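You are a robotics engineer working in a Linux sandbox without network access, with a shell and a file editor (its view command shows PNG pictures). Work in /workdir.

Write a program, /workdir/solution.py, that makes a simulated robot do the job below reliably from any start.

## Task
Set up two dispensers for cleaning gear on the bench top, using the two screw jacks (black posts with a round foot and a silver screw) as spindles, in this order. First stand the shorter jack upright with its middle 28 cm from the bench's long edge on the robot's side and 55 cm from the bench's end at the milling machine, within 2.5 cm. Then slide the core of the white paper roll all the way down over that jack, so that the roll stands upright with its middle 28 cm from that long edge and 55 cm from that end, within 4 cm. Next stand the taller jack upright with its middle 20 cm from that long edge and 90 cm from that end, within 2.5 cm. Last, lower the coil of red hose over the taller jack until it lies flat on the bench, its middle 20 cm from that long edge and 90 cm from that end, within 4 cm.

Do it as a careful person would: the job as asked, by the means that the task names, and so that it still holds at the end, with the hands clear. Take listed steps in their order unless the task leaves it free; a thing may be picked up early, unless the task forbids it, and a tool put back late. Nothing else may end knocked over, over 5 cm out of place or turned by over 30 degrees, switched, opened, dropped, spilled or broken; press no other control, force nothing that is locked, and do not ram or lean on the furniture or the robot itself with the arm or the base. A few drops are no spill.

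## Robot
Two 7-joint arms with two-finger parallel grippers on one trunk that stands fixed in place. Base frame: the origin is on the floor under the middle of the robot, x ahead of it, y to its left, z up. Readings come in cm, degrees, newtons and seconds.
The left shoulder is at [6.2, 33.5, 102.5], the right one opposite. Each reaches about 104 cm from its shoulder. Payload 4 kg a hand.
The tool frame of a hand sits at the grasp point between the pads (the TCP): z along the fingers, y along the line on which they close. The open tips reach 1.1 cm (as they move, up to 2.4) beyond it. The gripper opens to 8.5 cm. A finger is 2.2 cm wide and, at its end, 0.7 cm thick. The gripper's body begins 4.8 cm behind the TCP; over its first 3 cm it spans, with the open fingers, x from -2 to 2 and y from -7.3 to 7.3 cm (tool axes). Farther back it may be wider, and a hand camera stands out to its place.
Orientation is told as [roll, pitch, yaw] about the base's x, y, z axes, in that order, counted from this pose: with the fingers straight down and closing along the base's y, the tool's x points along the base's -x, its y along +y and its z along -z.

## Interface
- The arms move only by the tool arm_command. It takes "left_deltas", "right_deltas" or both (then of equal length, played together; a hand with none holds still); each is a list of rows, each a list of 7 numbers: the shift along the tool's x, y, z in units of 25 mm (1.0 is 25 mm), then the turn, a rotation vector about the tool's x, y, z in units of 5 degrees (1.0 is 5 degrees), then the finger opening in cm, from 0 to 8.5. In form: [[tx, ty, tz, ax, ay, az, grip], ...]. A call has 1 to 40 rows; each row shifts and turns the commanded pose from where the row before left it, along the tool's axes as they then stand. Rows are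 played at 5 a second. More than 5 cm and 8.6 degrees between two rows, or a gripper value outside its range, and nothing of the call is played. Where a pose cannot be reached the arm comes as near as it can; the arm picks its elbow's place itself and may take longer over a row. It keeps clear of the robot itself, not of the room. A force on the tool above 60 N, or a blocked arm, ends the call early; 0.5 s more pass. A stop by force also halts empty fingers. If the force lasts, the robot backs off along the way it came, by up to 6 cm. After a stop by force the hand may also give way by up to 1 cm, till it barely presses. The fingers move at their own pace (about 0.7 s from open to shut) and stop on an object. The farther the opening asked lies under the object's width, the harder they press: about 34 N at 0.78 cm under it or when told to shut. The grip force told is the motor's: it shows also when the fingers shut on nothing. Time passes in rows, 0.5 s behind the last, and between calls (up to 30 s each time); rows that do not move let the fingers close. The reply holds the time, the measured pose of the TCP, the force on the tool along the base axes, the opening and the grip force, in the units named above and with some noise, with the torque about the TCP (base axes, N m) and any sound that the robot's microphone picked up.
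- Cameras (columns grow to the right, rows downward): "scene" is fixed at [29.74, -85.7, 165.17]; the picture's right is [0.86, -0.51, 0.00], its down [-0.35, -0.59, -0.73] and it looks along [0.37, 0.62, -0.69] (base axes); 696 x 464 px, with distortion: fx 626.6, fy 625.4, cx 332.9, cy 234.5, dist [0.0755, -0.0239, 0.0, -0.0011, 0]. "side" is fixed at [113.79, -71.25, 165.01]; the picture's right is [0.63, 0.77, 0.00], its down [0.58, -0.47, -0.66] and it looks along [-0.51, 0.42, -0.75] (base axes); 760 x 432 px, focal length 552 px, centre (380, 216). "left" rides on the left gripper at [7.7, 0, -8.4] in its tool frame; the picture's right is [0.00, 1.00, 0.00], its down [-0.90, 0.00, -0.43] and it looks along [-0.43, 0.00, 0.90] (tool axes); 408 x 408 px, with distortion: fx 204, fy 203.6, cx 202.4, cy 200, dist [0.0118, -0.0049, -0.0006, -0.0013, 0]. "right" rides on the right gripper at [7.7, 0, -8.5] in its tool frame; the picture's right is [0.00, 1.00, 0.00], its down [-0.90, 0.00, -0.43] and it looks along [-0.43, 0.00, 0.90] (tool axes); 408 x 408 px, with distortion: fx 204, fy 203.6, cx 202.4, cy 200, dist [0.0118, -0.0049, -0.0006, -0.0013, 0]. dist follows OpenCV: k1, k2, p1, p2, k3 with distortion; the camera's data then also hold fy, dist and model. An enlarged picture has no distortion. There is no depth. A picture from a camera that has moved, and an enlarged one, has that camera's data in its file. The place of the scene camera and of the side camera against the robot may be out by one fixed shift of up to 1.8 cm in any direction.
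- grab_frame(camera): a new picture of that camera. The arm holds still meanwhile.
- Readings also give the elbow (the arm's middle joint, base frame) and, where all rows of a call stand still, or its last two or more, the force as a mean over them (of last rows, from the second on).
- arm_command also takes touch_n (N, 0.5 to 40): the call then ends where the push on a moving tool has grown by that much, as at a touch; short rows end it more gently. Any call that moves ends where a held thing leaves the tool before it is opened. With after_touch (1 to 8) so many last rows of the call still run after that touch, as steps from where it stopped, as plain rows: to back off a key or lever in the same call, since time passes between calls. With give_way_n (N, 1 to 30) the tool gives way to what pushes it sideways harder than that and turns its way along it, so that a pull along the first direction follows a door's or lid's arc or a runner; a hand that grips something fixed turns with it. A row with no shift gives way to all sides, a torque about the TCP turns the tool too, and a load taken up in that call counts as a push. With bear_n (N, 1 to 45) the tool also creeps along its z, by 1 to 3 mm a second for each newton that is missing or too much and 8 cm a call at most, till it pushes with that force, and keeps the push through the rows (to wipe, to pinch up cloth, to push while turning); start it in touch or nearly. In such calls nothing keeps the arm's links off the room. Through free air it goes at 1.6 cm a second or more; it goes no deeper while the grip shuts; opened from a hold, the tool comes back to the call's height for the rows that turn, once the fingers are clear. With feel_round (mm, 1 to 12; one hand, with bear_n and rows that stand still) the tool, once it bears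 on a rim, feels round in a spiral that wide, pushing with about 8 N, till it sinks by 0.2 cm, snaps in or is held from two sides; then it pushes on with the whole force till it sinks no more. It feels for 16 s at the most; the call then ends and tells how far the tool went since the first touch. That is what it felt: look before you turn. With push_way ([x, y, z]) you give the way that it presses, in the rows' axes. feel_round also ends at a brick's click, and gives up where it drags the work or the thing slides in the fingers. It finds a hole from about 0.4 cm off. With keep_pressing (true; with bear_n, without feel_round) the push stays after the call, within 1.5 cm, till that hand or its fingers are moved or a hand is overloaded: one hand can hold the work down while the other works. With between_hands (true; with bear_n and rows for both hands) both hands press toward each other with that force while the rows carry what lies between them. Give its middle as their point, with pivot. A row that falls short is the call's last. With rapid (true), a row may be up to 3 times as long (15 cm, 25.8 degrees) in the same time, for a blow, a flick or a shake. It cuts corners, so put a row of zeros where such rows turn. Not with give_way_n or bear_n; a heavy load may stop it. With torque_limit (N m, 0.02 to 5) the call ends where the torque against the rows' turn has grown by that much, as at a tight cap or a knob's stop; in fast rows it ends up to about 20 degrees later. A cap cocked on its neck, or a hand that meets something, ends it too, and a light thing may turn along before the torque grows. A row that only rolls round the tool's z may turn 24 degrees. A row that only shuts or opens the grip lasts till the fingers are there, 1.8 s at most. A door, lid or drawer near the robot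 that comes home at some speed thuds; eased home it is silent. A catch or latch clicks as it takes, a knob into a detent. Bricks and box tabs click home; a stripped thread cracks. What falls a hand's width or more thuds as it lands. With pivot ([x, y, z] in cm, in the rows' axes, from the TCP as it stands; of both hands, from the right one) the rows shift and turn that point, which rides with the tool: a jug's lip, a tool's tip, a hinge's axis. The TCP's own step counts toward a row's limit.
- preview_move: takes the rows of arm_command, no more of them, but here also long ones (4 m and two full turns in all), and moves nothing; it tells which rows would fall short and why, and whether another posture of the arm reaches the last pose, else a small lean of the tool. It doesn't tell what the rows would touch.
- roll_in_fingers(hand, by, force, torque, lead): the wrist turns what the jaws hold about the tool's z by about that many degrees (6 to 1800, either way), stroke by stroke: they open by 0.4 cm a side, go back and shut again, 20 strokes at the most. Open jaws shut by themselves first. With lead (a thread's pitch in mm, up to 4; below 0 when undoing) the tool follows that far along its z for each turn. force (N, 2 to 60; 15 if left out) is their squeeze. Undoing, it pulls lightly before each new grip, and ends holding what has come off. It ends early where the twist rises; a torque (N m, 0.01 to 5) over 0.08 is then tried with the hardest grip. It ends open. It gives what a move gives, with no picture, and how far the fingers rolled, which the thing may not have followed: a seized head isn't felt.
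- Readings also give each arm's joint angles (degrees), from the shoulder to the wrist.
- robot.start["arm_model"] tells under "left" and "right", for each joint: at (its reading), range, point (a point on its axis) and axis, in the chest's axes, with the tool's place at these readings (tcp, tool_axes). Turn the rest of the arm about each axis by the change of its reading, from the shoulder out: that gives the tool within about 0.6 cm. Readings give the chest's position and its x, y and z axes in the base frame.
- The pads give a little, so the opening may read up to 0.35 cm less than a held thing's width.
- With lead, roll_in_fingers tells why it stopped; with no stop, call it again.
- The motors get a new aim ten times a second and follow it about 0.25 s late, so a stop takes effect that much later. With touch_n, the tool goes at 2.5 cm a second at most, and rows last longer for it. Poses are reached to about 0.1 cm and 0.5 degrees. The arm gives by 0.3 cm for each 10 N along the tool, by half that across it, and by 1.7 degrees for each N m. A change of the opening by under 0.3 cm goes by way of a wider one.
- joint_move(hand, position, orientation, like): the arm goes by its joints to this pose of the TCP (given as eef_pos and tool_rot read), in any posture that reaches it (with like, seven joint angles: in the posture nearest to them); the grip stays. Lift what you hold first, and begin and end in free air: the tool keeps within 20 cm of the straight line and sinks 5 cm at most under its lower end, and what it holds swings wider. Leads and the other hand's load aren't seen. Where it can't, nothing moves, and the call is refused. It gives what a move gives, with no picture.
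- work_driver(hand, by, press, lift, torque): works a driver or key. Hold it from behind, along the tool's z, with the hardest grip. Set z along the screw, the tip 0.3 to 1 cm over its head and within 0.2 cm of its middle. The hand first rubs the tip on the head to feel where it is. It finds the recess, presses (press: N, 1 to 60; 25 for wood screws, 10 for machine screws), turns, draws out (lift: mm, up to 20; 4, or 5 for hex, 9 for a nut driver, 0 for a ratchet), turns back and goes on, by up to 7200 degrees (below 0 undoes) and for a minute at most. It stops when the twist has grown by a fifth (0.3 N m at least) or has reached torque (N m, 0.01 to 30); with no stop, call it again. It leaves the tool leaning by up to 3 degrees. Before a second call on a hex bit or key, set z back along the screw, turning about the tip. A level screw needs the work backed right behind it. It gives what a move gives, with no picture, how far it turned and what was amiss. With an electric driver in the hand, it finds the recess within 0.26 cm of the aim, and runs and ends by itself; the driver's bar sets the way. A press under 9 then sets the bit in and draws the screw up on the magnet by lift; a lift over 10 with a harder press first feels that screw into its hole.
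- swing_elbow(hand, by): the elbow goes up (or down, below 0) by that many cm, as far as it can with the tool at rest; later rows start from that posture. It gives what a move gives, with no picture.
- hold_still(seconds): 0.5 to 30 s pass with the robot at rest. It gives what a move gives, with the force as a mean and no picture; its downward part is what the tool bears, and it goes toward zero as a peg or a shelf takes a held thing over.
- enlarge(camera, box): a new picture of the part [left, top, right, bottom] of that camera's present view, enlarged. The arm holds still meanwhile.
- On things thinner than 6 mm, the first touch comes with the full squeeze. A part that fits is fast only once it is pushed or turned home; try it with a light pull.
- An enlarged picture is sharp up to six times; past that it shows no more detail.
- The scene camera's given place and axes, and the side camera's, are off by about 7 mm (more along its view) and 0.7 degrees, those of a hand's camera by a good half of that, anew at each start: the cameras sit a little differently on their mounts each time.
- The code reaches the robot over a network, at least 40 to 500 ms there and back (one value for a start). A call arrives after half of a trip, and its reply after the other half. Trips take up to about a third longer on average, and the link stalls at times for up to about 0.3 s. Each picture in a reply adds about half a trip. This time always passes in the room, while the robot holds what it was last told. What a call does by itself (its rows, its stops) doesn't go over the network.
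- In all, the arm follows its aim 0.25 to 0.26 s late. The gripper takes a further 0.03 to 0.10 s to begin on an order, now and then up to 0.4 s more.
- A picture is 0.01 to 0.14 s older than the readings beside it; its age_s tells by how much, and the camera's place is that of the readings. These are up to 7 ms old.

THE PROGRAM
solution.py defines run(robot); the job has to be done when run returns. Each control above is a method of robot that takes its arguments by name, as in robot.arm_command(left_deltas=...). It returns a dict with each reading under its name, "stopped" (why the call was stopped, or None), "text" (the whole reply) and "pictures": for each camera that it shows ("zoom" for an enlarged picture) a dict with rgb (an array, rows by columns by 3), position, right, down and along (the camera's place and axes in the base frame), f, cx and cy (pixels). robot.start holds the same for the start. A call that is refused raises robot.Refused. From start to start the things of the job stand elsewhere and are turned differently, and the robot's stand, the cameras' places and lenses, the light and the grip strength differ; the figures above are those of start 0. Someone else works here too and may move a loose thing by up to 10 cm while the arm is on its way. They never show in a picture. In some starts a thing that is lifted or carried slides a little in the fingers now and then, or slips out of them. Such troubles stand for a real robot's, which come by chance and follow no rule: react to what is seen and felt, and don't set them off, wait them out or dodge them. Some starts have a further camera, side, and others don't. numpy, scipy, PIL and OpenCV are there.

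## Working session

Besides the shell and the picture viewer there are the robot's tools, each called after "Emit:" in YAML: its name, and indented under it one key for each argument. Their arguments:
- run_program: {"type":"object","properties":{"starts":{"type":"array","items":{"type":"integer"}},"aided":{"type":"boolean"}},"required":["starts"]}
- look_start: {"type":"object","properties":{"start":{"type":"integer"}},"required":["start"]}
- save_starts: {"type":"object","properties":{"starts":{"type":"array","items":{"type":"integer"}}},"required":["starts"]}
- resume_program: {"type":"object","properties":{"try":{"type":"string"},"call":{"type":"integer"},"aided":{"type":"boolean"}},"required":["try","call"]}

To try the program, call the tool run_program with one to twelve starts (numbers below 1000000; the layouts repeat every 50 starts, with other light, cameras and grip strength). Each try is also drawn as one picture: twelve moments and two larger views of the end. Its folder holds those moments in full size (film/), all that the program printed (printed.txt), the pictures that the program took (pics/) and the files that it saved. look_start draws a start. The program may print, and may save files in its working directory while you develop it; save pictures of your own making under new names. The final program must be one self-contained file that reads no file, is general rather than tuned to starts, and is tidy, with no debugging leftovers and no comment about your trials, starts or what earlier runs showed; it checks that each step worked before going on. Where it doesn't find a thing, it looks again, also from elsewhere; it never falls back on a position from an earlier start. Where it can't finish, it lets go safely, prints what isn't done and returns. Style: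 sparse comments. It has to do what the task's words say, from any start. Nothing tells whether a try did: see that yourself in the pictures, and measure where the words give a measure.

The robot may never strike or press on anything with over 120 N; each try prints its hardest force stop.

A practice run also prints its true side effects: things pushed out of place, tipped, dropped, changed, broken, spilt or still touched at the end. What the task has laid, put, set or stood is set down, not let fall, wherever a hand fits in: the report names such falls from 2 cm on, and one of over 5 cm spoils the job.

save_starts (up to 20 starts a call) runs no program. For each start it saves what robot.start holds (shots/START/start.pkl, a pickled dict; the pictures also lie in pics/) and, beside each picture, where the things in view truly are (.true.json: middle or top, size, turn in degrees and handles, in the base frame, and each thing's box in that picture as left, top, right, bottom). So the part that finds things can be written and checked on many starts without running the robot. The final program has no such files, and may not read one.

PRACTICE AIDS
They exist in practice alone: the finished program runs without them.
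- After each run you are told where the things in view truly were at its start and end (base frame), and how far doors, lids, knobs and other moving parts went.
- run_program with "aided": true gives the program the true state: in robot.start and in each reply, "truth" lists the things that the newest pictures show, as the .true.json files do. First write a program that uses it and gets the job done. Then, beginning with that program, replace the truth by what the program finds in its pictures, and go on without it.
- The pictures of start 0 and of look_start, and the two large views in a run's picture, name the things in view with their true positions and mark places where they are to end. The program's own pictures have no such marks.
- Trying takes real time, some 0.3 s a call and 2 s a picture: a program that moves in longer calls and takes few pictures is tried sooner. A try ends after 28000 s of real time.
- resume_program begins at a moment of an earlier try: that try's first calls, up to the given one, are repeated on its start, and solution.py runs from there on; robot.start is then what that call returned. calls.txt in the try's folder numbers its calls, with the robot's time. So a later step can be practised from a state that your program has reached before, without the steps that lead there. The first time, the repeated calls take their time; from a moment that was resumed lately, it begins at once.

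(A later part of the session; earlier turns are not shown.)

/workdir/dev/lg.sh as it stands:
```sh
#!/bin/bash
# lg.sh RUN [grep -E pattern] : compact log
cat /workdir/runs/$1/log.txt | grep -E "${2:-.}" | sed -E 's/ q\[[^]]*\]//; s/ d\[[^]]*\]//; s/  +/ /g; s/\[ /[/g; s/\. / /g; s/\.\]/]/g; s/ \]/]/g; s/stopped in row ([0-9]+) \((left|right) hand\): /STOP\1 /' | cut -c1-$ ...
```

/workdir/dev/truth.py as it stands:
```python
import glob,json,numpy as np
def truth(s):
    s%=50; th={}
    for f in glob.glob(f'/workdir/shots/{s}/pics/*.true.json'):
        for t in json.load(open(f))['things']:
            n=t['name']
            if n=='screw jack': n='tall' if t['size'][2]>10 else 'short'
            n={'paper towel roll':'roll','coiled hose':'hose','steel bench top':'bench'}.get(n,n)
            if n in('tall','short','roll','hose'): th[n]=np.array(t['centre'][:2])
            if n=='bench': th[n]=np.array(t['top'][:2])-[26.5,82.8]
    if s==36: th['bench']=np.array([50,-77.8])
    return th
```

Emit:
run_program:
  starts: [126,127,128,129,131,133,134,135,136,137,138,139]

```text
start 126: the program ran to its end; ended at 380 s after 178 calls; force stops 0; side effects: none; picture: runs/026_start126/film.png
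truly, at the start (base frame, cm): screw jack middle [71.4, -30.5, 75.6], turned -56.0 degrees; steel bench top top [76.5, 0.0, 72.0], turned 180.0 degrees; paper towel roll middle [84.3, -12.3, 83.5], turned -119.0 degrees; screw jack middle [58.5, 4.0, 78.0], turned 134.0 degrees; coiled hose middle [66.8, 28.1, 75.4], turned 170.0 degrees; cycle stop button middle [47.3, -67.9, 112.6], slid to -0.0 (shut 0.0, open 0.4); cycle start button middle [47.3, -68.8, 117.4], slid to -0.0 (shut 0.0, open 0.4); jack five head middle [58.5, 4.0, 93.0], turned to -0.0 degrees (shut 0.0, open 3600.0); jack five thread middle [58.5, 4.0, 86.3], slid to -0.0 (shut 0.0, open 2.0); feed dial middle [58.5, -67.9, 113.2], turned to 30.0 degrees (shut -90.0, open 90.0); end key middle [55.7, -69.4, 117.9], slid to -0.0 (shut 0.0, open 0.2); emergency stop button middle [47.5, -67.7, 122.9], slid to 0.0 (shut 0.0, open 0.8); count zero key middle [53.3, -70.0, 120.8], slid to -0.0 (shut 0.0, open 0.2); rel key middle [58.0, -69.4, 117.7], slid to -0.0 (shut 0.0, open 0.2); hold key middle [55.6, -70.0, 120.8], slid to -0.0 (shut 0.0, open 0.2); abs key middle [60.3, -69.4, 117.7], slid to -0.0 (shut 0.0, open 0.2)
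truly, at the end (base frame, cm): screw jack middle [78.0, -27.8, 75.6], turned -54.0 degrees; steel bench top top [76.5, 0.0, 72.0], turned 180.0 degrees; paper towel roll middle [78.2, -27.5, 85.5], turned -122.0 degrees; screw jack middle [70.1, 6.8, 78.0], turned 140.0 degrees; coiled hose middle [70.3, 6.8, 75.4], turned 172.0 degrees; jack five head middle [70.1, 6.8, 93.0], turned to 0.6 degrees (shut 0.0, open 3600.0); jack five thread middle [70.1, 6.8, 86.3], slid to 0.0 (shut 0.0, open 2.0); feed dial middle [58.5, -67.9, 113.2], turned to 30.0 degrees (shut -90.0, open 90.0); jack three head middle [78.0, -27.8, 84.0], turned to 0.0 degrees (shut 0.0, open 3600.0); cycle stop button middle [47.3, -67.9, 112.6], slid to -0.0 (shut 0.0, open 0.4); degreaser bottle trigger middle [53.1, 53.9, 90.0], turned to -0.0 degrees (shut 0.0, open 20.0); emergency stop button middle [47.5, -67.7, 122.9], slid to 0.0 (shut 0.0, open 0.8); end key middle [55.7, -69.4, 117.9], slid to -0.0 (shut 0.0, open 0.2); rel key middle [58.0, -69.4, 117.7], slid to -0.0 (shut 0.0, open 0.2); mode dial middle [67.0, -67.8, 112.8], turned to 60.0 degrees (shut -60.0, open 60.0); cycle start button middle [47.3, -68.8, 117.4], slid to -0.0 (shut 0.0, open 0.4)
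truly, parts that move: cycle stop button slides from 0 (shut) to 4 (open) mm: -0 at the start, -0 to -0 on the way, -0 at the end; cycle start button slides from 0 (shut) to 4 (open) mm: -0 at the start, -0 to -0 on the way, -0 at the end; jack five head turns from 0 (shut) to 3600 (open) degrees: -0 at the start, -0 to 0.7 on the way, 0.6 at the end; jack five thread slides from 0 (shut) to 20 (open) mm: -0 at the start, -0 to -0 on the way, 0 at the end; feed dial turns from -90 (shut) to 90 (open) degrees: 30 at the start, 30 to 30 on the way, 30 at the end; end key slides from 0 (shut) to 2 (open) mm: -0 at the start, -0 to -0 on the way, -0 at the end; emergency stop button slides from 0 (shut) to 8 (open) mm: 0 at the start, 0 to 0 on the way, 0 at the end; count zero key slides from 0 (shut) to 2 (open) mm: -0 at the start, -0 to -0 on the way, -0 at the end

start 127: the program ran to its end; ended at 374 s after 161 calls; force stops 0; side effects: none; picture: runs/026_start127/film.png
truly, at the start (base frame, cm): screw jack middle [58.8, -31.9, 75.6], turned -6.0 degrees; steel bench top top [76.5, 0.0, 72.0], turned 180.0 degrees; paper towel roll middle [82.1, -9.4, 83.5], turned -7.0 degrees; screw jack middle [55.3, -18.0, 78.0], turned -47.0 degrees; coiled hose middle [65.4, 30.8, 75.4], turned -3.0 degrees; jack five head middle [55.3, -18.0, 93.0], turned to -0.0 degrees (shut 0.0, open 3600.0); jack five thread middle [55.3, -18.0, 86.3], slid to -0.0 (shut 0.0, open 2.0); jack three head middle [58.8, -31.9, 84.0], turned to -0.0 degrees (shut 0.0, open 3600.0); jack three thread middle [58.8, -31.9, 79.3], slid to -0.0 (shut 0.0, open 2.0); degreaser bottle trigger middle [53.1, 53.9, 90.0], turned to -0.0 degrees (shut 0.0, open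 20.0); degreaser bottle middle [56.0, 55.0, 83.2], turned 20.0 degrees
truly, at the end (base frame, cm): screw jack middle [78.1, -28.0, 75.6], turned -4.0 degrees; steel bench top top [76.5, 0.0, 72.0], turned 180.0 degrees; paper towel roll middle [78.0, -27.3, 85.4], turned -14.0 degrees; screw jack middle [70.1, 6.9, 78.0], turned -32.0 degrees; coiled hose middle [69.8, 8.1, 75.4], turned 3.0 degrees; jack five head middle [70.1, 6.9, 93.0], turned to 0.0 degrees (shut 0.0, open 3600.0); jack five thread middle [70.1, 6.9, 86.3], slid to -0.0 (shut 0.0, open 2.0); jack three head middle [78.1, -28.0, 84.0], turned to 0.0 degrees (shut 0.0, open 3600.0); degreaser bottle trigger middle [53.1, 53.9, 90.0], turned to -0.0 degrees (shut 0.0, open 20.0); jack three thread middle [78.1, -28.0, 79.3], slid to -0.0 (shut 0.0, open 2.0)
truly, parts that move: jack five head turns from 0 (shut) to 3600 (open) degrees: -0 at the start, -0 to -0 on the way, 0 at the end; jack five thread slides from 0 (shut) to 20 (open) mm: -0 at the start, -0 to -0 on the way, -0 at the end; jack three head turns from 0 (shut) to 3600 (open) degrees: -0 at the start, -0 to 0.1 on the way, 0 at the end; jack three thread slides from 0 (shut) to 20 (open) mm: -0 at the start, -0 to -0 on the way, -0 at the end; degreaser bottle trigger turns from 0 (shut) to 20 (open) degrees: -0 at the start, -0 to -0 on the way, -0 at the end; vice two front jaw slides from 0 (shut) to 12 (open) mm: 6.1 at the start, 6.1 to 6.1 on the way, 6.1 at the end; program eighteen key slides from 0 (shut) to 2 (open) mm: -0 at the start, -0 to -0 on the way, -0 at the end; program fifteen key slides from 0 (shut) to 2 (open) mm: -0 at the start, -0 to -0 on the way, -0 at the end

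start 128: the program ran to its end; ended at 340 s after 151 calls; force stops 0; side effects: none; picture: runs/026_start128/film.png
truly, at the start (base frame, cm): screw jack middle [65.7, -29.5, 75.6], turned -173.0 degrees; steel bench top top [76.5, 0.0, 72.0], turned -180.0 degrees; paper towel roll middle [68.8, -14.7, 83.5], turned -164.0 degrees; screw jack middle [55.9, 7.6, 78.0], turned 105.0 degrees; coiled hose middle [64.1, 27.6, 75.4], turned -9.0 degrees; jack five head middle [55.9, 7.6, 93.0], turned to -0.0 degrees (shut 0.0, open 3600.0); jack five thread middle [55.9, 7.6, 86.3], slid to -0.0 (shut 0.0, open 2.0); jack three head middle [65.7, -29.5, 84.0], turned to -0.0 degrees (shut 0.0, open 3600.0); jack three thread middle [65.7, -29.5, 79.3], slid to -0.0 (shut 0.0, open 2.0); degreaser bottle trigger middle [53.1, 54.0, 90.0], turned to -0.0 degrees (shut 0.0, open 20.0)
truly, at the end (base frame, cm): screw jack middle [78.1, -28.1, 75.6], turned -143.0 degrees; steel bench top top [76.5, 0.0, 72.0], turned -180.0 degrees; paper towel roll middle [78.3, -27.7, 85.5], turned -176.0 degrees; screw jack middle [70.3, 6.9, 78.0], turned 116.0 degrees; coiled hose middle [69.7, 6.3, 75.4], turned -8.0 degrees; jack five head middle [70.3, 6.9, 93.0], turned to 1.9 degrees (shut 0.0, open 3600.0); jack five thread middle [70.3, 6.9, 86.3], slid to 0.0 (shut 0.0, open 2.0); jack three head middle [78.1, -28.1, 84.0], turned to 0.0 degrees (shut 0.0, open 3600.0); degreaser bottle trigger middle [53.1, 54.0, 90.0], turned to -0.0 degrees (shut 0.0, open 20.0); jack three thread middle [78.1, -28.1, 79.3], slid to -0.0 (shut 0.0, open 2.0)
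truly, parts that move: jack five head turns from 0 (shut) to 3600 (open) degrees: -0 at the start, -0 to 2 on the way, 1.9 at the end; jack five thread slides from 0 (shut) to 20 (open) mm: -0 at the start, -0 to -0 on the way, 0 at the end; jack three head turns from 0 (shut) to 3600 (open) degrees: -0 at the start, -0 to -0 on the way, 0 at the end; jack three thread slides from 0 (shut) to 20 (open) mm: -0 at the start, -0 to -0 on the way, -0 at the end; degreaser bottle trigger turns from 0 (shut) to 20 (open) degrees: -0 at the start, -0 to -0 on the way, -0 at the end; vice two front jaw slides from 0 (shut) to 12 (open) mm: 6.1 at the start, 6.1 to 6.1 on the way, 6.1 at the end; program eighteen key slides from 0 (shut) to 2 (open) mm: -0 at the start, -0 to -0 on the way, -0 at the end; program fifteen key slides from 0 (shut) to 2 (open) mm: -0 at the start, -0 to -0 on the way, -0 at the end

start 129: the program ran to its end; ended at 388 s after 173 calls; force stops 0; side effects: none; picture: runs/026_start129/film.png
truly, at the start (base frame, cm): screw jack middle [56.9, -41.1, 75.6], turned 120.0 degrees; steel bench top top [76.5, -5.0, 72.0], turned -180.0 degrees; paper towel roll middle [75.3, -7.3, 83.5], turned 66.0 degrees; screw jack middle [53.0, -0.8, 78.0], turned -91.0 degrees; coiled hose middle [66.6, 23.9, 75.4], turned 20.0 degrees; jack five head middle [53.0, -0.8, 93.0], turned to -0.0 degrees (shut 0.0, open 3600.0); jack three head middle [56.9, -41.1, 84.0], turned to -0.0 degrees (shut 0.0, open 3600.0); jack five thread middle [53.0, -0.8, 86.3], slid to -0.0 (shut 0.0, open 2.0); jack three thread middle [56.9, -41.1, 79.3], slid to -0.0 (shut 0.0, open 2.0); feed dial middle [58.5, -72.9, 113.2], turned to 30.0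 degrees (shut -90.0, open 90.0); program eighteen key middle [70.3, -72.7, 102.2], slid to -0.0 (shut 0.0, open 0.2); program fifteen key middle [70.3, -72.7, 104.5], slid to -0.0 (shut 0.0, open 0.2); program twelve key middle [70.3, -72.7, 106.8], slid to -0.0 (shut 0.0, open 0.2); mode dial middle [67.0, -72.8, 112.8], turned to 60.0 degrees (shut -60.0, open 60.0); program seventeen key middle [72.3, -72.7, 102.2], slid to -0.0 (shut 0.0, open 0.2); program fourteen key middle [72.3, -72.7, 104.5], slid to -0.0 (shut 0.0, open 0.2)
truly, at the end (base frame, cm): screw jack middle [78.0, -33.0, 75.6], turned 136.0 degrees; steel bench top top [76.5, -5.0, 72.0], turned -180.0 degrees; paper towel roll middle [78.1, -33.0, 85.5], turned 50.0 degrees; screw jack middle [70.0, 2.0, 78.0], turned -82.0 degrees; coiled hose middle [70.4, 1.3, 75.4], turned 19.0 degrees; jack five head middle [70.0, 2.0, 93.0], turned to 0.7 degrees (shut 0.0, open 3600.0); degreaser bottle trigger middle [53.1, 49.0, 90.0], turned to -0.0 degrees (shut 0.0, open 20.0); jack three head middle [78.0, -33.0, 84.0], turned to 0.3 degrees (shut 0.0, open 3600.0); jack five thread middle [70.0, 2.0, 86.3], slid to 0.0 (shut 0.0, open 2.0); jack three thread middle [78.0, -33.0, 79.3], slid to 0.0 (shut 0.0, open 2.0); feed dial middle [58.5, -72.9, 113.2], turned to 30.0 degrees (shut -90.0, open 90.0); degreaser bottle middle [56.0, 50.0, 83.2], turned 20.0 degrees; mode dial middle [67.0, -72.8, 112.8], turned to 60.0 degrees (shut -60.0, open 60.0)
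truly, parts that move: jack five head turns from 0 (shut) to 3600 (open) degrees: -0 at the start, -0 to 0.7 on the way, 0.7 at the end; jack three head turns from 0 (shut) to 3600 (open) degrees: -0 at the start, -0 to 0.3 on the way, 0.3 at the end; jack five thread slides from 0 (shut) to 20 (open) mm: -0 at the start, -0 to -0 on the way, 0 at the end; jack three thread slides from 0 (shut) to 20 (open) mm: -0 at the start, -0 to -0 on the way, 0 at the end; feed dial turns from -90 (shut) to 90 (open) degrees: 30 at the start, 30 to 30 on the way, 30 at the end; program eighteen key slides from 0 (shut) to 2 (open) mm: -0 at the start, -0 to -0 on the way, -0 at the end; program fifteen key slides from 0 (shut) to 2 (open) mm: -0 at the start, -0 to -0 on the way, -0 at the end; program twelve key slides from 0 (shut) to 2 (open) mm: -0 at the start, -0 to -0 on the way, -0 at the end

start 131: the program ran to its end; ended at 397 s after 203 calls; force stops 0; side effects: none; picture: runs/026_start131/film.png
truly, at the start (base frame, cm): screw jack middle [73.6, -27.5, 75.6], turned -64.0 degrees; steel bench top top [81.5, -5.0, 72.0], turned -180.0 degrees; paper towel roll middle [75.2, -9.5, 83.5], turned 8.0 degrees; screw jack middle [60.8, -9.9, 78.0], turned -18.0 degrees; coiled hose middle [70.1, 26.1, 75.4], turned -103.0 degrees; cycle stop button middle [52.3, -72.9, 112.6], slid to -0.0 (shut 0.0, open 0.4); cycle start button middle [52.3, -73.8, 117.4], slid to -0.0 (shut 0.0, open 0.4); jack five head middle [60.8, -9.9, 93.0], turned to -0.0 degrees (shut 0.0, open 3600.0); feed dial middle [63.5, -72.9, 113.2], turned to 30.0 degrees (shut -90.0, open 90.0); end key middle [60.7, -74.4, 117.9], slid to -0.0 (shut 0.0, open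 0.2); hold key middle [60.6, -75.0, 120.8], slid to -0.0 (shut 0.0, open 0.2); rel key middle [63.0, -74.4, 117.7], slid to -0.0 (shut 0.0, open 0.2); jack five thread middle [60.8, -9.9, 86.3], slid to -0.0 (shut 0.0, open 2.0); degreaser bottle trigger middle [58.1, 49.0, 90.0], turned to -0.0 degrees (shut 0.0, open 20.0); abs key middle [65.3, -74.4, 117.7], slid to -0.0 (shut 0.0, open 0.2); tilt key middle [64.9, -74.9, 120.6], slid to -0.0 (shut 0.0, open 0.2)
truly, at the end (base frame, cm): screw jack middle [83.0, -33.0, 75.6], turned -70.0 degrees; steel bench top top [81.5, -5.0, 72.0], turned -180.0 degrees; paper towel roll middle [83.4, -32.3, 85.4], turned -16.0 degrees; screw jack middle [75.1, 2.2, 78.0], turned -14.0 degrees; coiled hose middle [73.9, 3.1, 75.4], turned -95.0 degrees; degreaser bottle trigger middle [58.1, 49.0, 90.0], turned to -0.0 degrees (shut 0.0, open 20.0); jack five head middle [75.1, 2.2, 93.0], turned to 0.9 degrees (shut 0.0, open 3600.0); jack five thread middle [75.1, 2.2, 86.3], slid to 0.0 (shut 0.0, open 2.0); jack three head middle [83.0, -33.0, 84.0], turned to 0.5 degrees (shut 0.0, open 3600.0); cycle stop button middle [52.3, -72.9, 112.6], slid to -0.0 (shut 0.0, open 0.4); degreaser bottle middle [61.0, 50.0, 83.2], turned 20.0 degrees; feed dial middle [63.5, -72.9, 113.2], turned to 30.0 degrees (shut -90.0, open 90.0); cycle start button middle [52.3, -73.8, 117.4], slid to -0.0 (shut 0.0, open 0.4)
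truly, parts that move: cycle stop button slides from 0 (shut) to 4 (open) mm: -0 at the start, -0 to -0 on the way, -0 at the end; cycle start button slides from 0 (shut) to 4 (open) mm: -0 at the start, -0 to -0 on the way, -0 at the end; jack five head turns from 0 (shut) to 3600 (open) degrees: -0 at the start, -0 to 0.9 on the way, 0.9 at the end; feed dial turns from -90 (shut) to 90 (open) degrees: 30 at the start, 30 to 30 on the way, 30 at the end; end key slides from 0 (shut) to 2 (open) mm: -0 at the start, -0 to -0 on the way, -0 at the end; hold key slides from 0 (shut) to 2 (open) mm: -0 at the start, -0 to -0 on the way, -0 at the end; rel key slides from 0 (shut) to 2 (open) mm: -0 at the start, -0 to -0 on the way, -0 at the end; jack five thread slides from 0 (shut) to 20 (open) mm: -0 at the start, -0 to -0 on the way, 0 at the end

start 133: the program ran to its end; ended at 467 s after 249 calls; force stops 0; side effects: none; picture: runs/026_start133/film.png
truly, at the start (base frame, cm): screw jack middle [70.8, -30.0, 75.6], turned -24.0 degrees; steel bench top top [81.5, -5.0, 72.0], turned 180.0 degrees; paper towel roll middle [93.1, -20.7, 83.5], turned -10.0 degrees; screw jack middle [60.8, 4.4, 78.0], turned -151.0 degrees; coiled hose middle [66.2, 26.4, 75.4], turned -98.0 degrees; jack five head middle [60.8, 4.4, 93.0], turned to -0.0 degrees (shut 0.0, open 3600.0); jack five thread middle [60.8, 4.4, 86.3], slid to -0.0 (shut 0.0, open 2.0); jack three head middle [70.8, -30.0, 84.0], turned to -0.0 degrees (shut 0.0, open 3600.0); degreaser bottle trigger middle [58.1, 48.9, 90.0], turned to -0.0 degrees (shut 0.0, open 20.0); jack three thread middle [70.8, -30.0, 79.3], slid to -0.0 (shut 0.0, open 2.0); degreaser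 bottle middle [61.0, 50.0, 83.2], turned 20.0 degrees
truly, at the end (base frame, cm): screw jack middle [82.9, -32.5, 75.6], turned -21.0 degrees; steel bench top top [81.5, -5.0, 72.0], turned 180.0 degrees; paper towel roll middle [82.9, -31.8, 85.4], turned -10.0 degrees; screw jack middle [75.3, 2.1, 78.0], turned -142.0 degrees; coiled hose middle [75.1, 2.4, 75.4], turned -89.0 degrees; degreaser bottle trigger middle [58.1, 48.9, 90.0], turned to -0.0 degrees (shut 0.0, open 20.0); jack five head middle [75.3, 2.1, 93.0], turned to 1.0 degrees (shut 0.0, open 3600.0); jack five thread middle [75.3, 2.1, 86.3], slid to 0.0 (shut 0.0, open 2.0); jack three head middle [82.9, -32.5, 84.0], turned to 0.8 degrees (shut 0.0, open 3600.0); degreaser bottle middle [61.0, 50.0, 83.2], turned 20.0 degrees
truly, parts that move: jack five head turns from 0 (shut) to 3600 (open) degrees: -0 at the start, -0 to 1 on the way, 1 at the end; jack five thread slides from 0 (shut) to 20 (open) mm: -0 at the start, -0 to -0 on the way, 0 at the end; jack three head turns from 0 (shut) to 3600 (open) degrees: -0 at the start, -0 to 0.8 on the way, 0.8 at the end; degreaser bottle trigger turns from 0 (shut) to 20 (open) degrees: -0 at the start, -0 to -0 on the way, -0 at the end; jack three thread slides from 0 (shut) to 20 (open) mm: -0 at the start, -0 to -0 on the way, 0 at the end; vice two front jaw slides from 0 (shut) to 12 (open) mm: 6.1 at the start, 6.1 to 6.1 on the way, 6.1 at the end; program eighteen key slides from 0 (shut) to 2 (open) mm: -0 at the start, -0 to -0 on the way, -0 at the end; program seventeen key slides from 0 (shut) to 2 (open) mm: -0 at the start, -0 to -0 on the way, -0 at the end

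start 134: the program ran to its end; ended at 332 s after 161 calls; force stops 0; side effects: none; picture: runs/026_start134/film.png
truly, at the start (base frame, cm): screw jack middle [73.7, -48.1, 75.6], turned 169.0 degrees; steel bench top top [76.5, -5.0, 72.0], turned 180.0 degrees; paper towel roll middle [60.1, -28.4, 83.5], turned -71.0 degrees; screw jack middle [53.3, -13.9, 78.0], turned -94.0 degrees; coiled hose middle [61.9, 30.8, 75.4], turned -91.0 degrees; jack five head middle [53.3, -13.9, 93.0], turned to -0.0 degrees (shut 0.0, open 3600.0); jack five thread middle [53.3, -13.9, 86.3], slid to -0.0 (shut 0.0, open 2.0); jack three head middle [73.7, -48.1, 84.0], turned to -0.0 degrees (shut 0.0, open 3600.0); jack three thread middle [73.7, -48.1, 79.3], slid to -0.0 (shut 0.0, open 2.0); cycle stop button middle [47.3, -72.9, 112.6], slid to -0.0 (shut 0.0, open 0.4)
truly, at the end (base frame, cm): screw jack middle [78.2, -32.9, 75.6], turned -178.0 degrees; steel bench top top [76.5, -5.0, 72.0], turned 180.0 degrees; paper towel roll middle [78.0, -32.5, 85.5], turned -76.0 degrees; screw jack middle [70.2, 2.3, 78.0], turned -87.0 degrees; coiled hose middle [70.5, 0.8, 75.4], turned -101.0 degrees; jack five head middle [70.2, 2.3, 93.0], turned to 0.4 degrees (shut 0.0, open 3600.0); degreaser bottle trigger middle [53.1, 48.9, 90.0], turned to -0.0 degrees (shut 0.0, open 20.0); jack three head middle [78.2, -32.9, 84.0], turned to 0.0 degrees (shut 0.0, open 3600.0); jack five thread middle [70.2, 2.3, 86.3], slid to 0.0 (shut 0.0, open 2.0); jack three thread middle [78.2, -32.9, 79.3], slid to -0.0 (shut 0.0, open 2.0); feed dial middle [58.5, -72.9, 113.2], turned to 30.0 degrees (shut -90.0, open 90.0); degreaser bottle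 middle [56.0, 50.0, 83.2], turned 20.0 degrees; cycle stop button middle [47.3, -72.9, 112.6], slid to -0.0 (shut 0.0, open 0.4); emergency stop button middle [47.5, -72.7, 122.9], slid to 0.0 (shut 0.0, open 0.8); cycle start button middle [47.3, -73.8, 117.4], slid to -0.0 (shut 0.0, open 0.4)
truly, parts that move: jack five head turns from 0 (shut) to 3600 (open) degrees: -0 at the start, -0 to 0.4 on the way, 0.4 at the end; jack five thread slides from 0 (shut) to 20 (open) mm: -0 at the start, -0 to -0 on the way, 0 at the end; jack three head turns from 0 (shut) to 3600 (open) degrees: -0 at the start, -0 to -0 on the way, 0 at the end; jack three thread slides from 0 (shut) to 20 (open) mm: -0 at the start, -0 to -0 on the way, -0 at the end; cycle stop button slides from 0 (shut) to 4 (open) mm: -0 at the start, -0 to -0 on the way, -0 at the end; feed dial turns from -90 (shut) to 90 (open) degrees: 30 at the start, 30 to 30 on the way, 30 at the end; emergency stop button slides from 0 (shut) to 8 (open) mm: 0 at the start, 0 to 0 on the way, 0 at the end; cycle start button slides from 0 (shut) to 4 (open) mm: -0 at the start, -0 to -0 on the way, -0 at the end

start 135: the program ran to its end; ended at 307 s after 152 calls; force stops 0; side effects: none; picture: runs/026_start135/film.png
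truly, at the start (base frame, cm): screw jack middle [81.2, -33.6, 75.6], turned 17.0 degrees; steel bench top top [76.5, 5.0, 72.0], turned 180.0 degrees; paper towel roll middle [58.2, 10.4, 83.5], turned 154.0 degrees; screw jack middle [57.1, -7.3, 78.0], turned -68.0 degrees; coiled hose middle [61.8, 35.7, 75.4], turned 87.0 degrees; jack five head middle [57.1, -7.3, 93.0], turned to -0.0 degrees (shut 0.0, open 3600.0); jack five thread middle [57.1, -7.3, 86.3], slid to -0.0 (shut 0.0, open 2.0); jack three head middle [81.2, -33.6, 84.0], turned to -0.0 degrees (shut 0.0, open 3600.0); jack three thread middle [81.2, -33.6, 79.3], slid to -0.0 (shut 0.0, open 2.0); feed dial middle [58.5, -62.9, 113.2], turned to 30.0 degrees (shut -90.0, open 90.0); program eighteen key middle [70.3, -62.7, 102.2], slid to -0.0 (shut 0.0, open 0.2); program fifteen key middle [70.3, -62.7, 104.5], slid to -0.0 (shut 0.0, open 0.2); program twelve key middle [70.3, -62.8, 106.8], slid to -0.0 (shut 0.0, open 0.2); program seventeen key middle [72.3, -62.7, 102.2], slid to -0.0 (shut 0.0, open 0.2); program fourteen key middle [72.3, -62.7, 104.5], slid to -0.0 (shut 0.0, open 0.2); mode dial middle [67.0, -62.8, 112.8], turned to 60.0 degrees (shut -60.0, open 60.0)
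truly, at the end (base frame, cm): screw jack middle [77.9, -23.2, 75.6], turned 24.0 degrees; steel bench top top [76.5, 5.0, 72.0], turned 180.0 degrees; paper towel roll middle [77.5, -22.5, 85.4], turned 119.0 degrees; screw jack middle [70.2, 11.9, 78.0], turned -60.0 degrees; coiled hose middle [69.9, 11.7, 75.4], turned 84.0 degrees; jack five head middle [70.2, 11.9, 93.0], turned to 1.5 degrees (shut 0.0, open 3600.0); feed dial middle [58.5, -62.9, 113.2], turned to 30.0 degrees (shut -90.0, open 90.0); jack five thread middle [70.2, 11.9, 86.3], slid to 0.0 (shut 0.0, open 2.0); mode dial middle [67.0, -62.8, 112.8], turned to 60.0 degrees (shut -60.0, open 60.0); inch key middle [64.9, -64.3, 117.5], slid to -0.0 (shut 0.0, open 0.2); alarm off key middle [67.2, -64.3, 117.5], slid to -0.0 (shut 0.0, open 0.2); program twelve key middle [70.3, -62.8, 106.8], slid to -0.0 (shut 0.0, open 0.2); mm key middle [69.5, -64.4, 117.5], slid to -0.0 (shut 0.0, open 0.2); program fifteen key middle [70.3, -62.7, 104.5], slid to -0.0 (shut 0.0, open 0.2); t six key middle [72.5, -63.1, 111.1], slid to -0.0 (shut 0.0, open 0.2); t four key middle [72.5, -63.5, 113.2], slid to -0.0 (shut 0.0, open 0.2)
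truly, parts that move: jack five head turns from 0 (shut) to 3600 (open) degrees: -0 at the start, -0 to 1.5 on the way, 1.5 at the end; jack five thread slides from 0 (shut) to 20 (open) mm: -0 at the start, -0 to -0 on the way, 0 at the end; jack three head turns from 0 (shut) to 3600 (open) degrees: -0 at the start, -0 to 1.4 on the way, 1.4 at the end; jack three thread slides from 0 (shut) to 20 (open) mm: -0 at the start, -0 to -0 on the way, 0 at the end; feed dial turns from -90 (shut) to 90 (open) degrees: 30 at the start, 30 to 30 on the way, 30 at the end; program eighteen key slides from 0 (shut) to 2 (open) mm: -0 at the start, -0 to -0 on the way, -0 at the end; program fifteen key slides from 0 (shut) to 2 (open) mm: -0 at the start, -0 to -0 on the way, -0 at the end; program twelve key slides from 0 (shut) to 2 (open) mm: -0 at the start, -0 to -0 on the way, -0 at the end

start 136: the program ran to its end; ended at 352 s after 179 calls; force stops 0; side effects: none; picture: runs/026_start136/film.png
truly, at the start (base frame, cm): screw jack middle [73.1, -30.1, 75.6], turned 53.0 degrees; paper towel roll middle [79.6, 9.9, 83.5], turned -102.0 degrees; screw jack middle [61.3, -11.5, 78.0], turned 67.0 degrees; coiled hose middle [64.9, 36.7, 75.4], turned -1.0 degrees; jack five head middle [61.3, -11.5, 93.0], turned to -0.0 degrees (shut 0.0, open 3600.0); jack five thread middle [61.3, -11.5, 86.3], slid to -0.0 (shut 0.0, open 2.0); jack three head middle [73.1, -30.1, 84.0], turned to -0.0 degrees (shut 0.0, open 3600.0); jack three thread middle [73.1, -30.1, 79.3], slid to -0.0 (shut 0.0, open 2.0); cycle stop button middle [52.3, -62.9, 112.6], slid to -0.0 (shut 0.0, open 0.4); degreaser bottle trigger middle [58.1, 58.9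, 90.0], turned to -0.0 degrees (shut 0.0, open 20.0); feed dial middle [63.5, -62.9, 113.2], turned to 30.0 degrees (shut -90.0, open 90.0)
truly, at the end (base frame, cm): screw jack middle [83.0, -23.0, 75.6], turned 47.0 degrees; steel bench top top [81.5, 5.0, 72.0], turned 180.0 degrees; paper towel roll middle [83.1, -22.8, 85.5], turned -121.0 degrees; screw jack middle [75.2, 11.8, 78.0], turned 89.0 degrees; coiled hose middle [75.5, 11.7, 75.4], turned -2.0 degrees; jack five head middle [75.2, 11.8, 93.0], turned to 0.1 degrees (shut 0.0, open 3600.0); cycle stop button middle [52.3, -62.9, 112.6], slid to -0.0 (shut 0.0, open 0.4); feed dial middle [63.5, -62.9, 113.2], turned to 30.0 degrees (shut -90.0, open 90.0); jack five thread middle [75.2, 11.8, 86.3], slid to 0.0 (shut 0.0, open 2.0); mode dial middle [72.0, -62.8, 112.8], turned to 60.0 degrees (shut -60.0, open 60.0); program twelve key middle [75.3, -62.8, 106.8], slid to -0.0 (shut 0.0, open 0.2); program fifteen key middle [75.3, -62.7, 104.5], slid to -0.0 (shut 0.0, open 0.2); program eleven key middle [77.3, -62.8, 106.8], slid to -0.0 (shut 0.0, open 0.2); program eighteen key middle [75.3, -62.7, 102.2], slid to -0.0 (shut 0.0, open 0.2); program fourteen key middle [77.3, -62.7, 104.5], slid to -0.0 (shut 0.0, open 0.2); program seventeen key middle [77.3, -62.7, 102.2], slid to -0.0 (shut 0.0, open 0.2)
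truly, parts that move: jack five head turns from 0 (shut) to 3600 (open) degrees: -0 at the start, -0 to 0.1 on the way, 0.1 at the end; jack five thread slides from 0 (shut) to 20 (open) mm: -0 at the start, -0 to -0 on the way, 0 at the end; jack three head turns from 0 (shut) to 3600 (open) degrees: -0 at the start, -0 to 1 on the way, 1 at the end; jack three thread slides from 0 (shut) to 20 (open) mm: -0 at the start, -0 to -0 on the way, 0 at the end; cycle stop button slides from 0 (shut) to 4 (open) mm: -0 at the start, -0 to -0 on the way, -0 at the end; degreaser bottle trigger turns from 0 (shut) to 20 (open) degrees: -0 at the start, -0 to -0 on the way, -0 at the end; feed dial turns from -90 (shut) to 90 (open) degrees: 30 at the start, 30 to 30 on the way, 30 at the end; mode dial turns from -60 (shut) to 60 (open) degrees: 60 at the start, 60 to 60 on the way, 60 at the end

start 137: the program ran to its end; ended at 482 s after 257 calls; force stops 0; side effects: none; picture: runs/026_start137/film.png
truly, at the start (base frame, cm): screw jack middle [65.8, -25.2, 75.6], turned 83.0 degrees; steel bench top top [76.5, 0.0, 72.0], turned -180.0 degrees; paper towel roll middle [98.0, -14.3, 83.5], turned -13.0 degrees; screw jack middle [63.3, -7.2, 78.0], turned -112.0 degrees; coiled hose middle [61.8, 35.4, 75.4], turned -92.0 degrees; jack three head middle [65.8, -25.2, 84.0], turned to -0.0 degrees (shut 0.0, open 3600.0); jack five head middle [63.3, -7.2, 93.0], turned to -0.0 degrees (shut 0.0, open 3600.0); jack five thread middle [63.3, -7.2, 86.3], slid to -0.0 (shut 0.0, open 2.0); jack three thread middle [65.8, -25.2, 79.3], slid to -0.0 (shut 0.0, open 2.0); degreaser bottle middle [56.0, 55.0, 83.2], turned 20.0 degrees
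truly, at the end (base frame, cm): screw jack middle [78.0, -27.6, 75.6], turned 74.0 degrees; steel bench top top [76.5, 0.0, 72.0], turned -180.0 degrees; paper towel roll middle [77.9, -26.9, 85.4], turned -23.0 degrees; screw jack middle [70.2, 7.5, 78.0], turned -104.0 degrees; coiled hose middle [70.3, 7.3, 75.4], turned -87.0 degrees; jack five head middle [70.2, 7.5, 93.0], turned to 0.0 degrees (shut 0.0, open 3600.0); jack five thread middle [70.2, 7.5, 86.3], slid to -0.0 (shut 0.0, open 2.0); jack three head middle [78.0, -27.6, 84.0], turned to 0.2 degrees (shut 0.0, open 3600.0); degreaser bottle trigger middle [53.1, 54.0, 90.0], turned to -0.0 degrees (shut 0.0, open 20.0); jack three thread middle [78.0, -27.6, 79.3], slid to 0.0 (shut 0.0, open 2.0)
truly, parts that move: jack three head turns from 0 (shut) to 3600 (open) degrees: -0 at the start, -0 to 0.2 on the way, 0.2 at the end; jack five head turns from 0 (shut) to 3600 (open) degrees: -0 at the start, -0 to -0 on the way, 0 at the end; jack five thread slides from 0 (shut) to 20 (open) mm: -0 at the start, -0 to -0 on the way, -0 at the end; jack three thread slides from 0 (shut) to 20 (open) mm: -0 at the start, -0 to -0 on the way, 0 at the end; degreaser bottle trigger turns from 0 (shut) to 20 (open) degrees: -0 at the start, -0 to -0 on the way, -0 at the end; vice two front jaw slides from 0 (shut) to 12 (open) mm: 6.1 at the start, 6.1 to 6.1 on the way, 6.1 at the end; program eighteen key slides from 0 (shut) to 2 (open) mm: -0 at the start, -0 to -0 on the way, -0 at the end; program fifteen key slides from 0 (shut) to 2 (open) mm: -0 at the start, -0 to -0 on the way, -0 at the end

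start 138: the program ran to its end; ended at 319 s after 151 calls; force stops 0; side effects: none; picture: runs/026_start138/film.png
truly, at the start (base frame, cm): screw jack middle [60.6, -10.4, 75.6], turned -158.0 degrees; steel bench top top [76.5, 5.0, 72.0], turned 180.0 degrees; paper towel roll middle [68.8, 7.4, 83.5], turned 155.0 degrees; screw jack middle [54.8, -1.7, 78.0], turned -60.0 degrees; coiled hose middle [68.0, 37.0, 75.4], turned 180.0 degrees; jack five head middle [54.8, -1.7, 93.0], turned to -0.0 degrees (shut 0.0, open 3600.0); jack three head middle [60.6, -10.4, 84.0], turned to -0.0 degrees (shut 0.0, open 3600.0); jack five thread middle [54.8, -1.7, 86.3], slid to -0.0 (shut 0.0, open 2.0); jack three thread middle [60.6, -10.4, 79.3], slid to -0.0 (shut 0.0, open 2.0); degreaser bottle trigger middle [53.1, 58.9, 90.0], turned to -0.0 degrees (shut 0.0, open 20.0); degreaser bottle middle [56.0, 60.0, 83.2], turned 20.0 degrees
truly, at the end (base frame, cm): screw jack middle [77.9, -23.0, 75.6], turned 147.0 degrees; steel bench top top [76.5, 5.0, 72.0], turned 180.0 degrees; paper towel roll middle [77.6, -22.4, 85.4], turned 130.0 degrees; screw jack middle [70.2, 11.9, 78.0], turned -44.0 degrees; coiled hose middle [70.7, 11.4, 75.4], turned 173.0 degrees; jack five head middle [70.2, 11.9, 93.0], turned to -0.0 degrees (shut 0.0, open 3600.0); jack five thread middle [70.2, 11.9, 86.3], slid to -0.0 (shut 0.0, open 2.0); program fifteen key middle [70.3, -62.7, 104.5], slid to -0.0 (shut 0.0, open 0.2); program eighteen key middle [70.3, -62.7, 102.2], slid to -0.0 (shut 0.0, open 0.2); program fourteen key middle [72.3, -62.7, 104.5], slid to -0.0 (shut 0.0, open 0.2); jack three head middle [77.9, -23.0, 84.0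], turned to 0.2 degrees (shut 0.0, open 3600.0); program seventeen key middle [72.3, -62.7, 102.2], slid to -0.0 (shut 0.0, open 0.2); program thirteen key middle [74.4, -62.7, 104.5], slid to -0.0 (shut 0.0, open 0.2); program sixteen key middle [74.4, -62.7, 102.2], slid to -0.0 (shut 0.0, open 0.2); program six key middle [78.2, -62.7, 104.5], slid to -0.0 (shut 0.0, open 0.2); program nine key middle [78.2, -62.7, 102.2], slid to -0.0 (shut 0.0, open 0.2)
truly, parts that move: jack five head turns from 0 (shut) to 3600 (open) degrees: -0 at the start, -0 to 0.1 on the way, -0 at the end; jack three head turns from 0 (shut) to 3600 (open) degrees: -0 at the start, -0 to 0.2 on the way, 0.2 at the end; jack five thread slides from 0 (shut) to 20 (open) mm: -0 at the start, -0 to -0 on the way, -0 at the end; jack three thread slides from 0 (shut) to 20 (open) mm: -0 at the start, -0 to -0 on the way, 0 at the end; degreaser bottle trigger turns from 0 (shut) to 20 (open) degrees: -0 at the start, -0 to -0 on the way, -0 at the end; program fifteen key slides from 0 (shut) to 2 (open) mm: -0 at the start, -0 to -0 on the way, -0 at the end; program eighteen key slides from 0 (shut) to 2 (open) mm: -0 at the start, -0 to -0 on the way, -0 at the end; program fourteen key slides from 0 (shut) to 2 (open) mm: -0 at the start, -0 to -0 on the way, -0 at the end

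start 139: the program ran to its end; ended at 339 s after 177 calls; force stops 0; side effects: none; picture: runs/026_start139/film.png
truly, at the start (base frame, cm): screw jack middle [68.9, -22.5, 75.6], turned 160.0 degrees; steel bench top top [76.5, 0.0, 72.0], turned 180.0 degrees; paper towel roll middle [95.7, -21.7, 83.5], turned 1.0 degrees; screw jack middle [59.4, 10.9, 78.0], turned -40.0 degrees; coiled hose middle [68.0, 32.0, 75.4], turned 180.0 degrees; jack five head middle [59.4, 10.9, 93.0], turned to -0.0 degrees (shut 0.0, open 3600.0); jack five thread middle [59.4, 10.9, 86.3], slid to -0.0 (shut 0.0, open 2.0); jack three head middle [68.9, -22.5, 84.0], turned to -0.0 degrees (shut 0.0, open 3600.0); jack three thread middle [68.9, -22.5, 79.3], slid to -0.0 (shut 0.0, open 2.0)
truly, at the end (base frame, cm): screw jack middle [77.8, -27.9, 75.6], turned 163.0 degrees; steel bench top top [76.5, 0.0, 72.0], turned 180.0 degrees; paper towel roll middle [77.4, -27.6, 85.5], turned 6.0 degrees; screw jack middle [70.2, 6.9, 78.0], turned -39.0 degrees; coiled hose middle [70.0, 7.9, 75.4], turned -178.0 degrees; jack five head middle [70.2, 6.9, 93.0], turned to 0.0 degrees (shut 0.0, open 3600.0); jack five thread middle [70.2, 6.9, 86.3], slid to -0.0 (shut 0.0, open 2.0); jack three head middle [77.8, -27.9, 84.0], turned to 1.8 degrees (shut 0.0, open 3600.0); degreaser bottle trigger middle [53.1, 53.9, 90.0], turned to -0.0 degrees (shut 0.0, open 20.0); jack three thread middle [77.8, -27.9, 79.3], slid to 0.0 (shut 0.0, open 2.0)
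truly, parts that move: jack five head turns from 0 (shut) to 3600 (open) degrees: -0 at the start, -0 to -0 on the way, 0 at the end; jack five thread slides from 0 (shut) to 20 (open) mm: -0 at the start, -0 to -0 on the way, -0 at the end; jack three head turns from 0 (shut) to 3600 (open) degrees: -0 at the start, -0 to 1.8 on the way, 1.8 at the end; jack three thread slides from 0 (shut) to 20 (open) mm: -0 at the start, -0 to -0 on the way, 0 at the end; degreaser bottle trigger turns from 0 (shut) to 20 (open) degrees: -0 at the start, -0 to -0 on the way, -0 at the end; vice two front jaw slides from 0 (shut) to 12 (open) mm: 6.1 at the start, 6.1 to 6.1 on the way, 6.1 at the end; program eighteen key slides from 0 (shut) to 2 (open) mm: -0 at the start, -0 to -0 on the way, -0 at the end; program fifteen key slides from 0 (shut) to 2 (open) mm: -0 at the start, -0 to -0 on the way, -0 at the end
```

```bash
cd /workdir; sed -i 's/np.array(\[50,-77.8\])/np.array([55,-77.8])/' dev/truth.py; python3 dev/ev.py 026; dev/lg.sh 025_start104 "#(10[5-9]|11[01]|13[1-6]) " 130;  dev/lg.sh 025_start123 "#(13[3-9]|16[0-4]) " 130; for s in 116 125; do grep -m14 -E "sup " runs/025_start$s/log.txt | sed -E 's/ +/ /g' | cut -c1-48 | tr '\n' ';'; echo; done; dev/lg.sh 025_start118 "#(8[7-9]|9[0-4]) |!!" 150
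```

```text
126 379 
127 372 snag(#83r26 z102 row6)
128 339 
129 387 [short #35r12 z93: the short jack isn't where it was]
131 396 [tall #110r21 z95 row10: the load touched something] [tall #135r12 z96 row1: the load touched something]
133 467 [paper #114l15 z115: it found no way there; nothing moved] [tall #135l17 z95 row10: the load touched something] [hose #183l9 z87: the hand met something on its way to the hose ] [hose #207l27 z82 row6: the load touched something]
134 331 snag(#79r40 z107 row31)
135 307 [paper #88l15 z115: it found no way there; nothing moved]
136 352 
137 481 [short #35r13 z93: the short jack isn't where it was] [short #58r24 z86 row13: the load touched something] snag(#150r40 z107 row38) [hose #215l30 z82 row6: the load touched something]
138 318 
139 339 
 #105 pic left
 #106 t209 arm l3 [84.2 1.5 92.6 -22.4 35 0] w2.71 F[-0.2 -0.1 0.2] 
 #107 t211 arm l6 [84 1.6 92.6 -22.3 33.5 -0.3] w2.71 F[0.2 -0.2 -7.7] 
 #109 t212 arm l13 [83.8 1.7 92.6 -22.3 33.9 -0.1] w2.66 F[0.7 0.3 -0.3] touch4 STOP2 the force on the tool changed 
 #110 t215 arm l13 [83.7 1.7 92.6 -22.4 34.5 -0.1] w2.66 F[0.7 0.6 -0.4] touch5 STOP7 the force on the tool changed 
 #111 t216 arm l3 [83.7 1.7 92.5 -22.4 34.4 -0.1] w8.52 F[0.3 0 0] 
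 #131 t241 arm l3 [83.9 1.7 92.6 -22.5 34.7 0] w2.64 F[0 -0.3 -0] 
 #132 t243 arm l6 [83.7 1.7 92.6 -22.4 33.3 -0.2] w2.64 F[0.3 0.4 -7.9] 
 #134 t245 arm l13 [82.1 2.6 92.7 -22.5 33.2 -0.3] w2.54 F[-1.1 0 -0.1] touch4 STOP3 the force on the tool changed 
 #135 t247 arm l14 [82.1 2.6 92.7 -22.6 33.9 -0.3] w2.54 F[-0.2 -1.6 -0.5] touch5 STOP7 the force on the tool changed 
 #136 t249 arm l3 [82.1 2.7 92.6 -22.5 33.9 -0.4] w8.5 F[-0.1 -0.2 0.1] 
 #133 t253 arm l3 [56.1 32.6 75.6 28.8 -0.1 0.4] w2.82 F[-1.1 1.3 0.5] 
 #134 t255 arm l6 [56.1 32.6 78 28.9 0.1 0] w2.84 F[0.2 0 -7.9] 
 #136 t258 arm l1 [56.1 32.5 78.1 28.9 0.1 0] w2.84 F[-0.1 -0.1 -7.2] touch4 
 #137 t259 arm l28 [56.5 32.4 78.8 29.4 0.3 -0.4] w3.49 F[-0.2 0.5 0.3] touch4 STOP2 the force on the tool changed 
 #138 t261 arm l33 [56.3 32.3 78.7 28.8 -0.1 -0.2] w2.8 F[-1.7 0.2 0.2] touch10 STOP5 the force on the tool changed 
 #139 t262 arm l3 [56.4 32.3 78.7 29.5 -0 -0.3] w7.01 F[-0.4 0.1 -0.1] 
 #160 t289 arm l6 [56.8 32.3 78.2 29 0.3 0.2] w2.72 F[0.3 -0 -7.6] 
 #162 t292 arm l1 [56.7 32.3 78.2 29 0.3 0.2] w2.72 F[0.1 -0.1 -7.2] touch4 
 #163 t294 arm l28 [57.4 31.8 80.1 30.7 0.1 1.9] w2.65 F[0.9 0 -7.1] touch4 STOP3 the force on the tool changed 
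 #164 t295 arm l5 [57.3 31.9 78.9 30.5 0.1 -1.4] w2.65 F[0.2 0 -7.9] touch10 
 sup 0.83 v6 short [55.48 -3.58 72. ]; sup 0.39 v6 short [86.88 27.75 72. ]; sup 0.40 v6 short [74.23 18.3 72. ]; sup 0.30 v6 short [98.1 28.33 72. ]; sup 0.37 v6 short [89.07 33.01 72. ]; sup 0.33 v6 short [95.21 24.46 72. ]; sup 0.32 v6 short [101.33 35.69 72. ]; sup 0.26 v6 short [77. 24.15 72. ]; sup 0.96 v6 bench [ 49.93 -87.91 72. ]; sup 0.86 v6 hose [66.69 26.12 72. ]; sup 0.93 v6 paper [ 59.95 -19.03 72. ]; sup 0.38 v6 short [74.29 18.12 72. ]; sup 0.91 v6 short [55.49 -3.66 72. ]; sup 0.89 v6 short [ 62.91 -43.99 72. ];
 sup 0.90 v6 short [ 70.93 -42.03 72. ]; sup 0.25 v6 short [96.83 29.85 72. ]; sup 0.32 v6 short [87.18 33.09 72. ]; sup 0.32 v6 short [96.87 33.54 72. ]; sup 0.30 v6 short [88.13 37.71 72. ]; sup 0.41 v6 short [66.47 25.75 72. ]; sup 0.23 v6 short [101.26 43.79 72. ]; sup 0.34 v6 short [109.63 29.88 72. ]; sup 0.86 v6 bench [ 49.97 -82.98 72. ]; sup 0.86 v6 hose [61.52 35.01 72. ]; sup 0.88 v6 paper [ 59.31 -15.13 72. ]; sup 0.39 v6 short [66.29 25.69 72. ]; sup 0.88 v6 short [ 70.91 -42.08 72. ]; sup 0.31 v6 short [95.71 29.37 72. ];
 #88 t180 arm r8 [55.1 -30 114.9 -0.1 20 -0.2] w5.71 F[-0.9 -0.3 0.2] 
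 #90 t184 arm l15 [55 24.1 115 -0.1 20.1 0] w8.5 F[-0.6 0 0.5] 
!! Trying again: it found no way there; nothing moved
 #92 t197 joi l0 [55 24 115 0.1 20.3 -0.1] w8.5 F[-0.3 0.6 -0.2] 
 #93 t198 arm l3 [55 24 115 0.1 19.6 -0.1] w8.5 F[0.2 0.3 -0.2] 
 #94 pic right
```

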